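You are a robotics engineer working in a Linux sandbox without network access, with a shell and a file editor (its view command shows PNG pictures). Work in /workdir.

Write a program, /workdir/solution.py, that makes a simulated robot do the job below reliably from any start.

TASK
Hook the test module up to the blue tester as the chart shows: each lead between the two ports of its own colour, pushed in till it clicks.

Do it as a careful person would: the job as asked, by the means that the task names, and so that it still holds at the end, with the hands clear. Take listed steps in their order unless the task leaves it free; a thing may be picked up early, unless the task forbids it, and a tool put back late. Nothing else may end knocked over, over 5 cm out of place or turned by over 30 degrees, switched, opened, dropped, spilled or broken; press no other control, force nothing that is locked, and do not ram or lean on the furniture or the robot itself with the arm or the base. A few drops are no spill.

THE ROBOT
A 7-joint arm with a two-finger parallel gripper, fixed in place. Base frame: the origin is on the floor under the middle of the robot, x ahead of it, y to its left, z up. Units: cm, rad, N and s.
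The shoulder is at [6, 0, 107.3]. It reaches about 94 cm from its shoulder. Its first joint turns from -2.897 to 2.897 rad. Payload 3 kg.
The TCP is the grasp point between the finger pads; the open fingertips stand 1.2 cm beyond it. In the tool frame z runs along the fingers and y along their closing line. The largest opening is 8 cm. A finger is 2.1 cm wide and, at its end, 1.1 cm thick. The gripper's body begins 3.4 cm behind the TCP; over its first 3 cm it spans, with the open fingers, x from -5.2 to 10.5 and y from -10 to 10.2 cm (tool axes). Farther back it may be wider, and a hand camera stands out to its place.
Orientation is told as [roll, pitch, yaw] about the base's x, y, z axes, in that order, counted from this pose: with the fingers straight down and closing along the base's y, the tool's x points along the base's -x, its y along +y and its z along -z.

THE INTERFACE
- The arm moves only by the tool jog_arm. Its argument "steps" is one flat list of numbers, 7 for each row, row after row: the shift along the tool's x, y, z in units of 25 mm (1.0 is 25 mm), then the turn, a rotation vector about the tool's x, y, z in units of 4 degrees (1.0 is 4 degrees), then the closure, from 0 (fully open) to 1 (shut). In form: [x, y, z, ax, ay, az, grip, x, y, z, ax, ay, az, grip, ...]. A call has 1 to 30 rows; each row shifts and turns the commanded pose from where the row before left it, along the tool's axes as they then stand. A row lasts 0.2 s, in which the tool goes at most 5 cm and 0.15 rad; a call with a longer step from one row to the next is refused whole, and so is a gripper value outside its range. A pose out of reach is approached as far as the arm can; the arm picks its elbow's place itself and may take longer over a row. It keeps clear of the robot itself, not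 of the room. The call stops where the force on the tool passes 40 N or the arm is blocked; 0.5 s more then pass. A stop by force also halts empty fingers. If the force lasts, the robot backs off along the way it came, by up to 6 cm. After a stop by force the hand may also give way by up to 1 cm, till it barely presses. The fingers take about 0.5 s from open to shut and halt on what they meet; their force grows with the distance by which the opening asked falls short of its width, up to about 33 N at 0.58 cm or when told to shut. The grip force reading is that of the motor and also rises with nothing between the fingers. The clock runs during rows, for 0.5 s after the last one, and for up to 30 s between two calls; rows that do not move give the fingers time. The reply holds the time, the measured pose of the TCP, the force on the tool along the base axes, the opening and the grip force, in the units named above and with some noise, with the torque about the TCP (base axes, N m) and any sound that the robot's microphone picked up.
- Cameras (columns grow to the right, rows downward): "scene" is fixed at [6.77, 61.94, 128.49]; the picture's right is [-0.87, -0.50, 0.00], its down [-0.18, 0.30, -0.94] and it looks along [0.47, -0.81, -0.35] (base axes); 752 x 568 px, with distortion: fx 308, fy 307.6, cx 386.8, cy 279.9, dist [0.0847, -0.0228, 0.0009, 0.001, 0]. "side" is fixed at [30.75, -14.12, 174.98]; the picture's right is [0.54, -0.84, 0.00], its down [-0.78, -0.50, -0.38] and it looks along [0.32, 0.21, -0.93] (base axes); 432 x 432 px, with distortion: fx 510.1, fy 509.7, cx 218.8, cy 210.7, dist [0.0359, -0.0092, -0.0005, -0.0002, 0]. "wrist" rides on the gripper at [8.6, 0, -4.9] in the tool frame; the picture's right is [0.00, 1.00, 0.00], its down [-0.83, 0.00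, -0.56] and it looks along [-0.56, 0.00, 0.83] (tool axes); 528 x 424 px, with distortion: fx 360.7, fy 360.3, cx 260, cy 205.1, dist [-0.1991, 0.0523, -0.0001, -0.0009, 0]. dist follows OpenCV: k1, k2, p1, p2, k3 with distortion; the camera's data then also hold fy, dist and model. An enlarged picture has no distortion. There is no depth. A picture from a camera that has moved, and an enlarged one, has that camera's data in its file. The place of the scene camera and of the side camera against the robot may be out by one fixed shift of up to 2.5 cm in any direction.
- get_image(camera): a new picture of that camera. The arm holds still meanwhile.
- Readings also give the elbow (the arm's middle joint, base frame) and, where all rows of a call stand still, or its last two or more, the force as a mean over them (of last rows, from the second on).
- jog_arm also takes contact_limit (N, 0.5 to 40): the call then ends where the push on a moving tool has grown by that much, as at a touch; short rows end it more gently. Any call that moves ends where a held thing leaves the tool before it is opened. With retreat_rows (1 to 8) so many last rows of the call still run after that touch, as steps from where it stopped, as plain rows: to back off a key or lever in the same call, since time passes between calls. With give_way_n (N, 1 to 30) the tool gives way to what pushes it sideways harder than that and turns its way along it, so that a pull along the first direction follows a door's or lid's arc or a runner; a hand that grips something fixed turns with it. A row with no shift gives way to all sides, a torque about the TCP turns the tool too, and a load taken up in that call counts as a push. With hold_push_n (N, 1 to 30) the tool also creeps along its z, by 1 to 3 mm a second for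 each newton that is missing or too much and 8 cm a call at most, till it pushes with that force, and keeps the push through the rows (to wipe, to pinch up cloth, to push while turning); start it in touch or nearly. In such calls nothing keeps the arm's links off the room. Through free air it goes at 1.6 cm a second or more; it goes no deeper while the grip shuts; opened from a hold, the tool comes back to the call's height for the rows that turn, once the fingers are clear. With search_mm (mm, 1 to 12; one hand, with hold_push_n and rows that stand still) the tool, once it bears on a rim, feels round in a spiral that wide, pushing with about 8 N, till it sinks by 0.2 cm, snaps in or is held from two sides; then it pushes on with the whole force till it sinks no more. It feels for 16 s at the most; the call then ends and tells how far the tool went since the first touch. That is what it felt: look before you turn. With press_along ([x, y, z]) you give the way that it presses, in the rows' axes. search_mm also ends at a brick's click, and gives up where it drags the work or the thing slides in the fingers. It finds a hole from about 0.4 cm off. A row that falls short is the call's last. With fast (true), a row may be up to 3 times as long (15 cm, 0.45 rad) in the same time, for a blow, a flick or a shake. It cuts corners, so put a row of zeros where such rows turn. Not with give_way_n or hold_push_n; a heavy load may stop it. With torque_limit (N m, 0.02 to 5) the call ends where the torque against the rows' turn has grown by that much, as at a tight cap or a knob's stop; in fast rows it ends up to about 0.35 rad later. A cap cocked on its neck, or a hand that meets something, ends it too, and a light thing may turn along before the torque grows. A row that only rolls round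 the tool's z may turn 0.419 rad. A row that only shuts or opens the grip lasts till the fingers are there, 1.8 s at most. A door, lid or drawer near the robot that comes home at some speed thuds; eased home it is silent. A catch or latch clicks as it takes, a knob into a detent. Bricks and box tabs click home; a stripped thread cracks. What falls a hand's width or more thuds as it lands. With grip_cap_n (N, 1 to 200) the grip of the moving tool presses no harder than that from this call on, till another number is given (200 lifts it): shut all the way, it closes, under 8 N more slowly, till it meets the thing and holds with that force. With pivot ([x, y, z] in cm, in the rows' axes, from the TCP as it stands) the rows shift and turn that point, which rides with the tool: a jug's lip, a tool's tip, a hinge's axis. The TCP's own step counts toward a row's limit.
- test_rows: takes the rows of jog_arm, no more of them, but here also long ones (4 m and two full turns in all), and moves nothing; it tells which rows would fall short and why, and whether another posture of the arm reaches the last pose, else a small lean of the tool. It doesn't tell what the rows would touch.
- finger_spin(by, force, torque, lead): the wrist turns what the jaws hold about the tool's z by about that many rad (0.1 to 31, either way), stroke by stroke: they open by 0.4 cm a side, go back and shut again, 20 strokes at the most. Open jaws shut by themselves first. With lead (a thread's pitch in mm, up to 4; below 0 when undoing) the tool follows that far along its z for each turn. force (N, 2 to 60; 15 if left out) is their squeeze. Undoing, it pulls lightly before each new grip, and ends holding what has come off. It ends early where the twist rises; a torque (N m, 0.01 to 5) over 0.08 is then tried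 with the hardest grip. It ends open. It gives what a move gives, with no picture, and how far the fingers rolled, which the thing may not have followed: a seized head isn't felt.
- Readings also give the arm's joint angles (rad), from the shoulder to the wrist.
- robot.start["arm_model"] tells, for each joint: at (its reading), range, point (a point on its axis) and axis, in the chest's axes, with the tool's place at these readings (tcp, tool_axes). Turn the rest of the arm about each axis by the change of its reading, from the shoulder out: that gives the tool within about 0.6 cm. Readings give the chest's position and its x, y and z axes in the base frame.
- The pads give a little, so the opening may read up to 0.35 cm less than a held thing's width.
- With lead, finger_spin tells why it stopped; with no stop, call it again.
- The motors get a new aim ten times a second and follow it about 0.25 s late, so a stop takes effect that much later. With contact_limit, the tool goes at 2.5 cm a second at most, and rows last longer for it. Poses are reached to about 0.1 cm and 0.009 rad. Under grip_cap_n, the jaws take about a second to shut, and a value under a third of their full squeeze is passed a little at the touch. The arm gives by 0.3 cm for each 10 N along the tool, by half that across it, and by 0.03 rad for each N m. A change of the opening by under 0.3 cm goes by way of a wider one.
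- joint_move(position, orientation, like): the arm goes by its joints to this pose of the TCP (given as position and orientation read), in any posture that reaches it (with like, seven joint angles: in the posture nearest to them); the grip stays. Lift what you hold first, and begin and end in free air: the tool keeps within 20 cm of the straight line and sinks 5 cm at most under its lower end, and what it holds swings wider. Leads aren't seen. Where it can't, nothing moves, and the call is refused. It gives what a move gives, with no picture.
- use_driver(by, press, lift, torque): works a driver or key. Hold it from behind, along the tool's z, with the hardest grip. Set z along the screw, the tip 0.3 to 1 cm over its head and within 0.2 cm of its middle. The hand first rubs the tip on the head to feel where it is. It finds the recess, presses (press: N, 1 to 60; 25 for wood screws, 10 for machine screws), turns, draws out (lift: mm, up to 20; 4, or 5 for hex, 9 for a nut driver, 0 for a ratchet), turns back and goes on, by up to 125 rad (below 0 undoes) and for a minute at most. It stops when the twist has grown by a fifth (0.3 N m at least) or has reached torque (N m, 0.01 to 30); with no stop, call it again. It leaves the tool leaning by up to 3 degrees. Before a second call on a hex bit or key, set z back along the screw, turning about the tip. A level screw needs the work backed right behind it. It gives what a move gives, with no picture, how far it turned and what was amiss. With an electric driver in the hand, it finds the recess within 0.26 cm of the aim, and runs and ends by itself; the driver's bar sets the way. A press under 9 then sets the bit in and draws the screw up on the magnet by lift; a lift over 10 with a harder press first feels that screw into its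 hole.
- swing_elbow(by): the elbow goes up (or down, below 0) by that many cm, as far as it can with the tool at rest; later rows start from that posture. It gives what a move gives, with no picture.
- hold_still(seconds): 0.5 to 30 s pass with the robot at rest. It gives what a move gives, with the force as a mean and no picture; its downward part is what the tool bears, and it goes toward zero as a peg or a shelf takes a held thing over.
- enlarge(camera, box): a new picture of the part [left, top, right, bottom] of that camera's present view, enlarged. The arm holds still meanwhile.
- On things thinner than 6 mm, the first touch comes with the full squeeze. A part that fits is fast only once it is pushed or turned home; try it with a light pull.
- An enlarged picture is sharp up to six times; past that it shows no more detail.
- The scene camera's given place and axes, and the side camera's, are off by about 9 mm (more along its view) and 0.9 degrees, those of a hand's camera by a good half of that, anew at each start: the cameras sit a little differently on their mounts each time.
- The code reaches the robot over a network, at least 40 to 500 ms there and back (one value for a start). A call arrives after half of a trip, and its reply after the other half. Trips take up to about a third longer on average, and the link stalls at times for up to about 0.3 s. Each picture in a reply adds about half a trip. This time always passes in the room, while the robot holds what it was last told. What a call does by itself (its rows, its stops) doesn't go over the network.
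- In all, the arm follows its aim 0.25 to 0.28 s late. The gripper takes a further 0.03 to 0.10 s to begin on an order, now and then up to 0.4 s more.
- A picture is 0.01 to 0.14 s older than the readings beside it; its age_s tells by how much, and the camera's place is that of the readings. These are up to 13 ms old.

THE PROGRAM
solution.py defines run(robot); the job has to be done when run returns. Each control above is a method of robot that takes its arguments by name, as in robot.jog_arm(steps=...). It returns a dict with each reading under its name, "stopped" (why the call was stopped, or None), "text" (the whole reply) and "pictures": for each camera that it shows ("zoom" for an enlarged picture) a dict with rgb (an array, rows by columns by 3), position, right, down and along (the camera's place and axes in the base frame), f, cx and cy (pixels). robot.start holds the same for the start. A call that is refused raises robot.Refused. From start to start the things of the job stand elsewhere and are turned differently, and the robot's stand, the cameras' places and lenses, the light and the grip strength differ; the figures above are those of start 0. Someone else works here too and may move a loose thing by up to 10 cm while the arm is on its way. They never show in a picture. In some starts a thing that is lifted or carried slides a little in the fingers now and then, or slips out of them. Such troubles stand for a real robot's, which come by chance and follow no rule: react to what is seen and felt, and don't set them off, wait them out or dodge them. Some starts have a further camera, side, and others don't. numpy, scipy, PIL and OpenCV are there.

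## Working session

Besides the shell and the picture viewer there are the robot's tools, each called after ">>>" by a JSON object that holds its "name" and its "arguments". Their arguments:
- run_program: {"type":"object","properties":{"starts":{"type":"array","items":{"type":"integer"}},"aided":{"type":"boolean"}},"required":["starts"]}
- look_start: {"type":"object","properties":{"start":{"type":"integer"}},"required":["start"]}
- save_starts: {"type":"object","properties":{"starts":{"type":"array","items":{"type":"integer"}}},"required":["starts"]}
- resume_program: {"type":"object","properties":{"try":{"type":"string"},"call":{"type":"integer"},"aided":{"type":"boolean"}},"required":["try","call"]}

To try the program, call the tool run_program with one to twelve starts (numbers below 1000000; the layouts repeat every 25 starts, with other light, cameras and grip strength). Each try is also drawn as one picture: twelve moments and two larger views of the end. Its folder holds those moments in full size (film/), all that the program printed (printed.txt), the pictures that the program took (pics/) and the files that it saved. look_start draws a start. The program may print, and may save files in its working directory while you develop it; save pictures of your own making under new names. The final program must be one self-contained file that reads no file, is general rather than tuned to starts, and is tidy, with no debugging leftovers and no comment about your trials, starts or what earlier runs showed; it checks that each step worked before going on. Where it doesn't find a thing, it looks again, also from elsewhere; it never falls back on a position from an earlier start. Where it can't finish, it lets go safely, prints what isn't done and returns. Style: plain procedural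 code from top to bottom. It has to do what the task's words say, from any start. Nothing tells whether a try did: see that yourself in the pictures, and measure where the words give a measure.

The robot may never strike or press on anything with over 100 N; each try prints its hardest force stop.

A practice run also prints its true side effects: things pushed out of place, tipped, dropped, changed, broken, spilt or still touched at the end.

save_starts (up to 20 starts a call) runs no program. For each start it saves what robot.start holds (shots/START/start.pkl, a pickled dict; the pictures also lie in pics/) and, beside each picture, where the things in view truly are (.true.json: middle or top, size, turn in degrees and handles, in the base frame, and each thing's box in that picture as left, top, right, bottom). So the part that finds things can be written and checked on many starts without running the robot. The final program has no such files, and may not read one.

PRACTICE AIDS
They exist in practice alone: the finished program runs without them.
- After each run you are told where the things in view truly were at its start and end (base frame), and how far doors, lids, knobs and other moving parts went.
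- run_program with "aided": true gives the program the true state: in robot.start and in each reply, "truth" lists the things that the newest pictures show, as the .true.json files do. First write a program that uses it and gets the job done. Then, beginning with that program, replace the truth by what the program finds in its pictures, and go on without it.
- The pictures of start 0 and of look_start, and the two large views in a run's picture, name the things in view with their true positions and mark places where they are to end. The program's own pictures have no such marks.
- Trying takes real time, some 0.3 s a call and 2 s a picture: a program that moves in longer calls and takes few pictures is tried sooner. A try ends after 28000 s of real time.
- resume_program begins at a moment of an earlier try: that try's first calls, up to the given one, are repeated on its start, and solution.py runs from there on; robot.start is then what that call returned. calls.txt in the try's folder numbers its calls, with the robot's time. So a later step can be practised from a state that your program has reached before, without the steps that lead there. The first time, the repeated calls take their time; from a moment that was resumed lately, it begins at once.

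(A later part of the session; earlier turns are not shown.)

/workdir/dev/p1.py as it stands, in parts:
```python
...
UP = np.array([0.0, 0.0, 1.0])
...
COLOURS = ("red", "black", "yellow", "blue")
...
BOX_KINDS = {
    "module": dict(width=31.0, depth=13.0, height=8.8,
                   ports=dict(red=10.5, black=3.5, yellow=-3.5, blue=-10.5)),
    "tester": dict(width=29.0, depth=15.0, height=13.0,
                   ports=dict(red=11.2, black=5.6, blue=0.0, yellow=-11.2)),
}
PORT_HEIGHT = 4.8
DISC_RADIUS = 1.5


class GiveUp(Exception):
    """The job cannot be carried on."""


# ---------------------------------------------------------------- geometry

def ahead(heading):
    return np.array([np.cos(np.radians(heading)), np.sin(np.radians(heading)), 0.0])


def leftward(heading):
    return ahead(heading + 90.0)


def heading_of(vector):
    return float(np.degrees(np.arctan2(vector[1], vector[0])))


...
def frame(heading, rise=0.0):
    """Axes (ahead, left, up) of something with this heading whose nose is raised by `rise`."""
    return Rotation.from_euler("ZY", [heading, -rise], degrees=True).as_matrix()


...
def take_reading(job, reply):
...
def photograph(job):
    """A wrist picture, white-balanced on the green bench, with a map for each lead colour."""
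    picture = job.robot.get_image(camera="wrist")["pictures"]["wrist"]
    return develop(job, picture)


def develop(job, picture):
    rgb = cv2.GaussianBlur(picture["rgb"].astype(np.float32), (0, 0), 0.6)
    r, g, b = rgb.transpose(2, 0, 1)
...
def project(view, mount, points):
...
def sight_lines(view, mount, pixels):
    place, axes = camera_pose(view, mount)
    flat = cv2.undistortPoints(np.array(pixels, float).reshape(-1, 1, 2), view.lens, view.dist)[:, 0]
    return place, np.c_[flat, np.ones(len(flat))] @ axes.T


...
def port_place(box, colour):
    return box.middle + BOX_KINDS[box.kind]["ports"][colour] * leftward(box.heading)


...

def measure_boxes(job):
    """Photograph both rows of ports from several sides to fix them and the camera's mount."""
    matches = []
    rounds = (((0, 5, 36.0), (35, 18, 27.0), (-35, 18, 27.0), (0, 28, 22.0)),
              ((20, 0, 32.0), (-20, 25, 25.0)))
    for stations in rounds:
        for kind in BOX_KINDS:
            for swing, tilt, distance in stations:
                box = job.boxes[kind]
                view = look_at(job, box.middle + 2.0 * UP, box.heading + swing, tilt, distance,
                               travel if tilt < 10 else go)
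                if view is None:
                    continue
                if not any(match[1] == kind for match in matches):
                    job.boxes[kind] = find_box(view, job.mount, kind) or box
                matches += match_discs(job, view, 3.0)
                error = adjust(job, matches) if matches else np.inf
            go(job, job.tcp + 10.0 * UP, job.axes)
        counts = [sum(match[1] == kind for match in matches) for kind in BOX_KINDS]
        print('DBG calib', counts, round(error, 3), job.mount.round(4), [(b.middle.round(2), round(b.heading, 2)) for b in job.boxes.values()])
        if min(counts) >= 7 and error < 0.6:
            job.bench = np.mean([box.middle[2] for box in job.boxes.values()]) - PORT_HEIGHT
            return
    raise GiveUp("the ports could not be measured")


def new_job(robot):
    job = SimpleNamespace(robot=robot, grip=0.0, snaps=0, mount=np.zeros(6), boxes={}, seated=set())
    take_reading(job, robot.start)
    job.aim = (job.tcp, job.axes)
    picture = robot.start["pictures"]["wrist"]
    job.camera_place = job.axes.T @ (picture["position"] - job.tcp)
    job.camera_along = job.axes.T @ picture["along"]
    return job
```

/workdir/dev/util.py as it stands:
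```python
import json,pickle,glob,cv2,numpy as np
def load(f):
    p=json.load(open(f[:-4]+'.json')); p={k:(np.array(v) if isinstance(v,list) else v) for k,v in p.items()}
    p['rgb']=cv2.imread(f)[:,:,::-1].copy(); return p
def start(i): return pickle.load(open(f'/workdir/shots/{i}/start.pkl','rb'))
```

```bash
cd /workdir; python3 - <<'E'
s=open('dev/p1.py').read()
s=s.replace('''    picture = job.robot.get_image(camera="wrist")["pictures"]["wrist"]
    return develop(job, picture)


def develop(job, picture):
''','''    take_reading(job, job.robot.hold_still(seconds=0.6))
    return develop(job.robot.get_image(camera="wrist")["pictures"]["wrist"])


def develop(picture):
''')
s=s.replace('''DISC_RADIUS = 1.5
''','''DISC_RADIUS = 1.5

# A plug is an eight-sided body with a pin in front and a black boot behind.
BODY_LENGTH = 3.4
BOOT_LENGTH = 1.1
BODY_RADIUS = dict(red=1.0, black=1.0, yellow=0.85, blue=0.85)
PIN_LENGTH = dict(red=1.5, black=1.5, yellow=0.9, blue=0.9)

MAP_CELL = 0.15
''')
i=s.index('def new_job'); open('dev/p9.py','w').write(s[i:]); open('dev/p1.py','w').write(s[:i])
E
cat > dev/p2.py <<'E'
# ---------------------------------------------------------------- finding the plugs

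def sample(image, pixels):
    """Values of an image at fractional (column, row) places; 0 outside it."""
    return ndimage.map_coordinates(image, [pixels[..., 1], pixels[..., 0]], order=1, mode="constant")


def make_plug(colour, middle, heading, rise=0.0):
    return SimpleNamespace(colour=colour, middle=np.array(middle, float), heading=heading, rise=rise)


def plug_points(plug, points):
    return plug.middle + np.array(points, float) @ frame(plug.heading, plug.rise).T


def seated_plug(job, kind, colour):
    box = job.boxes[kind]
    return make_plug(colour, port_place(box, colour) - BODY_LENGTH / 2 * ahead(box.heading), box.heading)


def body_corners(colour):
    turn = np.radians(np.arange(22.5, 360, 45))
    radius = BODY_RADIUS[colour] / np.cos(np.radians(22.5))
    half = BODY_LENGTH / 2
    rings = ((-half, 0.76), (-half + 0.3, 1.0), (half - 0.1, 1.0), (half, 0.92))
    return np.array([[x, radius * scale * np.cos(a), radius * scale * np.sin(a)] for x, scale in rings for a in turn])


def outline_edges(job, view, plug, reach):
    """Points on the outline of a plug's body, each with its outward normal in the picture and
    the pixel within `reach` where its colour ends; also the share of points that found one."""
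    corners = body_corners(plug.colour)
    pixels = project(view, job.mount, plug_points(plug, corners))
    hull = cv2.convexHull(pixels.astype(np.float32), returnPoints=False)[:, 0]
    scale = view.lens[0, 0] / np.linalg.norm(plug.middle - view.place)
    points, normals = [], []
    for a, b in zip(hull, np.roll(hull, -1)):
        edge = pixels[b] - pixels[a]
        normal = np.array([edge[1], -edge[0]]) / (np.linalg.norm(edge) + 1e-9)
        normal *= np.sign(normal @ (pixels[a] - pixels.mean(0)))
        count = int(np.linalg.norm(edge) / scale / 0.2 + 0.5)
        for share in (np.arange(count) + 0.5) / max(count, 1):
            points.append(corners[a] + share * (corners[b] - corners[a]))
            normals.append(normal)
    if not points:
        return np.zeros((0, 3)), np.zeros((0, 2)), np.zeros((0, 2)), 0.0
    points, normals = np.array(points), np.array(normals)
    spots = project(view, job.mount, plug_points(plug, points))
    tail = project(view, job.mount, plug_points(plug, [[-BODY_LENGTH / 2 - x, 0, 0] for x in (0.1, 0.5, 1.0, 1.6)]))
    open_side = np.linalg.norm(spots[:, None] - tail, axis=2).min(1) > 0.68 * scale
    points, normals, spots = points[open_side], normals[open_side], spots[open_side]
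    offsets = np.linspace(-1, 1, 25) * max(reach * scale, 2.0)
    profile = sample(view.maps[plug.colour], spots[:, None] + offsets[:, None] * normals[:, None]) - 0.5
    falls = (profile[:, :-1] > 0) & (profile[:, 1:] <= 0)
    nearest = np.where(falls, np.abs(offsets[:-1] + offsets[1:]), np.inf).argmin(1)
    each = np.arange(len(spots))
    inner, outer = profile[each, nearest], profile[each, nearest + 1]
    depth = offsets[nearest] + (offsets[1] - offsets[0]) * inner / np.maximum(inner - outer, 1e-6)
    edges = spots + depth[:, None] * normals
    rows, columns = view.bench.shape
    found = falls.any(1) & (edges > 1.5).all(1) & (edges < [columns - 2.5, rows - 2.5]).all(1)
    share = np.sum(found & (np.abs(depth) < 0.1 * scale + 0.7)) / max(len(spots), 1)
    return points[found], normals[found], edges[found], share


def fit_plug(job, views, guess, slack=(5.0, 5.0, 0.02, 90.0, 0.3)):
    """Fit a plug's body to its outline in the pictures.

    `slack` says how far it may well be from the guess: ahead, left, up, in heading and in rise.
    The result's quality is the share of its outline that lies on an edge, in the worst picture.
    """
    axes = frame(guess.heading)

    def moved(values):
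        return make_plug(guess.colour, guess.middle + axes @ values[:3], guess.heading + values[3],
                         guess.rise + values[4])

    def errors(values):
        plug = moved(values)
        parts = [values / slack]
        for view, (points, normals, edges, _) in zip(views, found):
            gap = np.sum((project(view, job.mount, plug_points(plug, points)) - edges) * normals, axis=1)
            gap *= np.linalg.norm(guess.middle - view.place) / view.lens[0, 0] / 0.08
            parts.append(0.5 * gap / (1 + gap * gap) ** 0.3)
        return np.concatenate(parts)

    values = np.zeros(5)
    for reach in (0.8, 0.6, 0.4, 0.25):
        found = [outline_edges(job, view, moved(values), reach) for view in views]
        values = least_squares(errors, values, x_scale=[0.1, 0.1, 0.1, 3, 3], max_nfev=6).x
    plug = moved(values)
    plug.quality = min(outline_edges(job, view, plug, 0.25)[3] for view in views)
    return plug


def tail_evidence(job, view, plug):
    """How much the picture shows a boot and a lead behind this plug rather than in front of it."""
    evidence = 0.0
    for way in (-1, 1):
        def seen(image, distances, height):
            points = [[way * (BODY_LENGTH / 2 + x), y, height] for x in distances for y in (-0.2, 0.0, 0.2)]
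            return sample(image, project(view, job.mount, plug_points(plug, points))).reshape(-1, 3)
        evidence -= way * (seen(view.maps["black"], (0.5, 0.7, 0.9), 0.35).mean()
                           + seen(view.maps[plug.colour], (1.5, 1.9, 2.3), 0.0).max(1).mean())
    return evidence


def open_bench(job, view):
    """Mask of the pixels that show the bench top or something loose on it."""
    outlines = cv2.findContours(cv2.erode((view.bench > 0.5).astype(np.uint8), np.ones((5, 5), np.uint8)),
                                cv2.RETR_EXTERNAL, cv2.CHAIN_APPROX_SIMPLE)[0]
    outlines = [outline for outline in outlines if cv2.contourArea(outline) > 600]
    mask = np.zeros(view.bench.shape, np.uint8)
    if outlines:
        cv2.fillConvexPoly(mask, cv2.convexHull(np.vstack(outlines)), 1)
    rows, columns = np.mgrid[0:mask.shape[0]:2, 0:mask.shape[1]:2]
    place, lines = sight_lines(view, job.mount, np.c_[columns.ravel(), rows.ravel()])
    solids = [(box.middle, box.heading, [-0.15, -size["width"] / 2 - 0.2, -PORT_HEIGHT],
               [size["depth"], size["width"] / 2 + 0.2, size["height"] - PORT_HEIGHT + 0.2])
              for box in job.boxes.values() for size in [BOX_KINDS[box.kind]]]
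    solids += [(plug.middle, plug.heading, [-2.9, -1.2, -1.2], [1.7, 1.2, 1.2])
               for plug in (seated_plug(job, *port) for port in job.seated)]
    hidden = lines[:, 2] > -0.1
    for middle, heading, low, high in solids:
        start, way = (place - middle) @ frame(heading), lines @ frame(heading) + 1e-9
        first, second = (low - start) / way, (high - start) / way
        enter, leave = np.minimum(first, second).max(1), np.maximum(first, second).min(1)
        hidden |= (enter < leave) & (leave > 0)
    hidden = cv2.resize(hidden.reshape(rows.shape).astype(np.uint8), mask.shape[::-1], interpolation=cv2.INTER_NEAREST)
    return mask * (1 - hidden) * (1 - job.finger_mask(view))


def map_points(job, height):
    """The cells of the bench map, which lies in front of the boxes, as places in the room."""
    forward, left = np.meshgrid(np.arange(-48, 16, MAP_CELL), np.arange(-66, 66, MAP_CELL), indexing="ij")
    return job.centre + forward[..., None] * ahead(job.heading) + left[..., None] * leftward(job.heading) + height * UP


def map_cells(job, points):
    local = (np.array(points) - job.centre) @ frame(job.heading)
    return np.stack([local[..., 1] + 66, local[..., 0] + 48], axis=-1) / MAP_CELL


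def flatten(job, view, height):
    """The picture's colour maps, and how well each cell is seen, laid on a level plane."""
    points = map_points(job, height)
    pixels = project(view, job.mount, points).astype(np.float32)
    usable = open_bench(job, view).astype(np.float32)
    layers = {name: cv2.remap(image.astype(np.float32) * usable, pixels, None, cv2.INTER_LINEAR)
              for name, image in {**view.maps, "bench": view.bench, "seen": usable}.items()}
    offset = points - view.place
    distance = np.linalg.norm(offset, axis=2)
    layers["seen"] = (layers["seen"] > 0.99) * (offset @ view.axes[:, 2] > 0.6 * distance) / distance
    return layers


def find_plugs(job, view, colours):
    """The loose plugs of these colours that one picture shows."""
    layers = flatten(job, view, 1.0)
    points = map_points(job, 1.0)
    plugs = []
    for colour in colours:
        solid = (layers[colour] > 0.5) & (layers["seen"] > 0)
        thickness = ndimage.distance_transform_edt(solid) * MAP_CELL
        cores, count = ndimage.label(thickness > 0.62 * BODY_RADIUS[colour] + 0.05)
        for core in range(1, count + 1):
            cells = points[cores == core]
            if not 12 <= len(cells) <= 600:
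                continue
            middle = cells.mean(0)
            middle[2] = job.bench + BODY_RADIUS[colour]
            longest = heading_of(np.linalg.svd(cells - cells.mean(0), full_matrices=False)[2][0])
            fits = []
            for turns in ((0, 180), (45, 90, 135, 225, 270, 315)):
                if not any(fit.quality > 0.7 for fit in fits):
                    fits += [fit_plug(job, [view], make_plug(colour, middle, longest + turn)) for turn in turns]
            for fit in fits:
                fit.tail = tail_evidence(job, view, fit)
            plug = max(fits, key=lambda fit: fit.quality + 0.25 * fit.tail)
            if plug.quality > 0.5 and plug.tail > 0:
                plug.view = view
                plugs.append(plug)
    return plugs


def read_bench(job, views):
    """Merge pictures into a map of the leads and a list of the loose plugs."""
    flats = [flatten(job, view, 0.3) for view in views]
    nearest = np.argmax([flat["seen"] for flat in flats], axis=0)
    job.map = {name: np.choose(nearest, [flat[name] for flat in flats]) for name in flats[0]}
    wanted = {colour: sum((kind, colour) not in job.seated for kind in BOX_KINDS) for colour in COLOURS}
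    found = [plug for view in views for plug in find_plugs(job, view, [c for c in COLOURS if wanted[c]])]
    found.sort(key=lambda plug: -plug.quality - 0.25 * plug.tail + 0.005 * np.linalg.norm(plug.middle - plug.view.place))
    job.plugs = []
    for plug in found:
        same = [other for other in job.plugs if other.colour == plug.colour]
        if len(same) < wanted[plug.colour] and all(np.linalg.norm(other.middle - plug.middle) > 2.0 for other in same):
            job.plugs.append(plug)
    return len(job.plugs) == sum(wanted.values())


def trace_lead(job, plug, length=45):
    """Places one cm apart along the lead, from a plug's boot on, each with the lead's heading there."""
    place = plug.middle - (BODY_LENGTH / 2 + BOOT_LENGTH) * ahead(plug.heading)
    heading = plug.heading + 180.0
    image = cv2.GaussianBlur(job.map[plug.colour], (0, 0), 1.0)
    turns = np.arange(-36.0, 37.0, 3.0)
    path, lost = [(place, heading)], 0
    while len(path) < length and lost < 6:
        ways = np.array([ahead(heading + turn) for turn in turns])
        along = sample(image, map_cells(job, place + ways[:, None] * np.array([0.7, 1.0, 1.4, 1.9, 2.5])[:, None]))
        scores = along.mean(1) - 0.003 * np.abs(turns)
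        best = scores.argmax()
        lost = lost + 1 if scores[best] < 0.25 else 0
        place, heading = place + ways[best], heading + turns[best]
        path.append((place, heading))
    return path[:len(path) - lost]


E
python3 - <<'E'
s=open('/workdir/dev/p2.py').read()
s=s.replace('''    return mask * (1 - hidden) * (1 - job.finger_mask(view))
''','''    for side in (-1, 1):
        finger = [[x, side * (view.opening / 2 + y), z] for x in (-1.4, 1.4) for y, z in ((-0.3, 1.5), (1.5, 1.5), (-0.3, -3.4), (3.0, -3.4))]
        pixels = project(view, job.mount, view.tcp + np.array(finger) @ view.tool.T)
        cv2.fillConvexPoly(mask, cv2.convexHull(pixels.astype(np.int32)), 0)
    return mask * (1 - hidden)
''')
open('/workdir/dev/p2.py','w').write(s)
s=open('/workdir/dev/p1.py').read()
s=s.replace('''    return develop(job.robot.get_image(camera="wrist")["pictures"]["wrist"])
''','''    view = develop(job.robot.get_image(camera="wrist")["pictures"]["wrist"])
    view.tcp, view.tool, view.opening = job.tcp, job.axes, job.reply["opening"]
    return view
''')
s=s.replace('''            job.bench = np.mean([box.middle[2] for box in job.boxes.values()]) - PORT_HEIGHT
''','''            set_station(job)
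''')
s=s.replace('''def measure_boxes(job):''','''def set_station(job):
    """The bench's height, and the place and heading of the two boxes taken together."""
    job.centre = np.mean([box.middle for box in job.boxes.values()], axis=0) - PORT_HEIGHT * UP
    job.heading = heading_of(sum(ahead(box.heading) for box in job.boxes.values()))
    job.bench = job.centre[2]


def measure_boxes(job):''')
open('/workdir/dev/p1.py','w').write(s)
E
cat >> dev/util.py <<'E'
def loadview(S,job,f,opening=8.0):
    p=load(f); v=S.develop(p)
    A=np.stack([[0,1,0],[-.827,0,-.562],[-.562,0,.827]],1); v.tool=v.axes@A.T; v.tcp=v.place-v.tool@np.array([8.6,0,-4.9]); v.opening=opening; v.file=f
    return v
def truth(i):
    th={}
    for f in glob.glob(f'/workdir/shots/{i%25}/pics/*true.json'):
        for t in json.load(open(f))['things']: th[(t['name'],tuple(t['centre']))]=t
    return list(th.values())
def drawmap(S,job,extra=()):
    m=job.map; im=np.zeros(m['red'].shape+(3,))
    for k,c in dict(bench=(90,130,90),red=(0,0,255),yellow=(0,230,230),blue=(255,100,0)).items(): im+=m[k][...,None]*np.array(c)
    im+=((m['seen']==0)*70)[...,None]; im+=m['black'][...,None]*np.array([120,0,120]); im=np.clip(im,0,255).astype(np.uint8)
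    for p in job.plugs:
        a=S.map_cells(job,S.plug_points(p,[[-1.7,-1,0],[1.7,-1,0],[3,0,0],[1.7,1,0],[-1.7,1,0]])); cv2.polylines(im,[a.round().astype(np.int32)],True,(255,255,255),1)
        for q,h in S.trace_lead(job,p,25): cv2.circle(im,tuple(S.map_cells(job,q).round().astype(int)),1,(255,255,255),-1)
    return im[::-1,::-1].copy()
E
cat > /tmp/a.py <<'E'
import sys,time; sys.path.insert(0,'dev')
open('/tmp/sol.py','w').write(''.join(open(f'dev/p{i}.py').read() for i in (1,2,9))); sys.path.insert(0,'/tmp')
from util import *; import sol as S; from sol import *
ims=[]
for d in sorted(glob.glob('runs/008*')):
    i=int(d.split('start')[1]); job=new_job(SimpleNamespace(start=start(i))); st=pickle.load(open(d+'/state.pkl','rb')); job.mount=st['mount']; job.boxes=st['boxes']; set_station(job)
    vs=[loadview(S,job,f) for f in sorted(glob.glob(d+'/pics/*wrist.png'))[-2:]]
    t=time.time(); ok=read_bench(job,vs); o=f'{i} {ok} {time.time()-t:.1f}s'
    for p in job.plugs:
        c=p.middle+ahead(p.heading)*(PIN_LENGTH[p.colour]-1.1)/2
        e=min((c-t['centre'] for t in truth(i) if t['name']==p.colour+' plug'),key=np.linalg.norm)@frame(p.heading)
        o+=f' |{p.colour[:3]} {e[0]:.2f} {e[1]:.2f} q{p.quality:.2f} t{p.tail:.1f}'
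    print(o); im=drawmap(S,job)[40:380,60:820]; cv2.putText(im,str(i),(5,25),0,.8,(255,255,255),2); ims.append(im)
cv2.imwrite('/tmp/m.png',np.vstack([np.hstack(ims[j:j+2]) for j in range(0,8,2)]))
E
python3 /tmp/a.py
```

```text
10 False 6.1s |red 0.09 -0.06 q1.00 t1.8 |red -0.11 -0.07 q1.00 t1.7 |blu -0.18 -0.03 q1.00 t1.7 |yel -0.17 -0.03 q1.00 t1.5 |yel 0.05 -0.08 q1.00 t1.4 |blu 0.00 -0.07 q0.82 t1.6 |bla 0.26 0.02 q0.60 t0.1
12 True 5.8s |red -0.11 -0.03 q1.00 t1.8 |blu -0.18 -0.07 q1.00 t1.7 |yel -0.02 0.06 q1.00 t1.5 |blu 0.00 0.08 q0.89 t1.8 |red 0.07 0.03 q0.90 t1.7 |yel -0.09 -0.08 q1.00 t1.1 |bla -0.06 -0.10 q0.56 t1.6 |bla -0.20 0.06 q0.57 t0.3
13 False 4.8s |red -0.16 -0.01 q1.00 t1.7 |blu 0.03 -0.08 q1.00 t1.7 |red 0.05 -0.04 q1.00 t1.6 |blu -0.08 0.01 q1.00 t1.6 |bla -0.19 0.09 q0.67 t1.8 |yel -0.01 0.06 q0.79 t0.8
14 True 6.0s |red -0.10 -0.05 q1.00 t1.8 |red -0.01 -0.05 q1.00 t1.7 |blu -0.20 -0.07 q1.00 t1.6 |yel -0.04 -0.04 q1.00 t1.5 |yel -0.09 -0.05 q1.00 t1.4 |bla -0.15 -0.04 q0.73 t1.5 |blu -0.13 0.10 q0.69 t1.3 |bla -0.20 0.04 q0.66 t0.4
16 True 5.6s |red 0.04 -0.00 q0.96 t1.8 |red -0.11 -0.10 q0.98 t1.8 |yel -0.00 0.05 q1.00 t1.6 |blu 0.01 -0.09 q1.00 t1.6 |blu -0.13 -0.07 q0.98 t1.4 |yel -0.00 -0.05 q1.00 t0.9 |bla -0.16 -0.09 q0.69 t1.7 |bla -0.12 0.09 q0.62 t0.5
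18 False 5.2s |red 0.02 0.02 q1.00 t1.7 |blu -0.09 0.01 q0.93 t1.7 |red -0.13 -0.10 q0.94 t1.6 |yel 0.05 0.03 q1.00 t1.3 |yel -0.01 -0.03 q1.00 t1.3 |blu -0.11 -0.03 q0.80 t1.6 |bla -0.24 -0.02 q0.71 t0.6
20 True 4.3s |blu 0.02 -0.08 q1.00 t1.9 |red -0.16 -0.08 q1.00 t1.7 |blu -0.15 0.02 q1.00 t1.7 |red 0.04 0.01 q0.94 t1.8 |yel -0.16 -0.07 q1.00 t1.5 |bla -0.24 -0.03 q0.83 t1.9 |yel 0.00 -0.03 q1.00 t1.3 |bla 0.02 -0.25 q0.53 t1.3
24 True 5.5s |red -0.02 -0.05 q1.00 t1.8 |red 0.00 0.02 q1.00 t1.7 |blu -0.06 0.06 q1.00 t1.6 |blu -0.11 -0.05 q1.00 t1.7 |yel -0.01 -0.09 q1.00 t1.4 |yel -0.02 -0.12 q1.00 t1.6 |bla -0.25 0.12 q0.60 t1.4 |bla -0.24 -0.04 q0.54 t0.0
4 True 5.1s |red -0.02 0.04 q1.00 t1.8 |red 0.01 -0.05 q0.96 t1.7 |blu -0.02 -0.05 q1.00 t1.6 |yel 0.05 -0.05 q1.00 t1.5 |yel -0.16 -0.03 q1.00 t1.3 |blu -0.05 0.14 q0.91 t1.3 |bla -0.05 -0.29 q0.56 t0.8 |bla -0.15 0.10 q0.56 t0.2
5 True 4.4s |red 0.15 -0.16 q1.00 t1.8 |yel 0.22 -0.15 q1.00 t1.8 |red -0.07 0.08 q0.98 t1.6 |blu -0.16 0.00 q1.00 t1.6 |yel -0.07 0.13 q1.00 t1.4 |blu 0.11 -0.07 q0.98 t1.6 |bla -0.15 -0.05 q0.53 t1.7 |bla -0.09 -0.07 q0.54 t0.6
7 True 2.8s |red -0.01 0.04 q1.00 t1.8 |red -0.02 0.02 q1.00 t1.6 |yel -0.06 -0.05 q1.00 t1.6 |blu -0.09 0.04 q1.00 t1.5 |blu -0.10 0.02 q1.00 t1.5 |yel -0.05 0.04 q1.00 t1.4 |bla -0.14 -0.08 q0.83 t1.7 |bla -0.19 0.03 q0.55 t0.2
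8 False 4.2s |blu -0.09 -0.10 q1.00 t1.7 |yel 0.08 -0.05 q1.00 t1.6 |red -0.18 0.02 q0.96 t1.8 |yel -0.07 0.06 q1.00 t1.5 |blu -0.21 0.04 q1.00 t1.5 |red -0.03 -0.02 q0.96 t1.6 |bla -0.14 0.01 q0.61 t1.3
```

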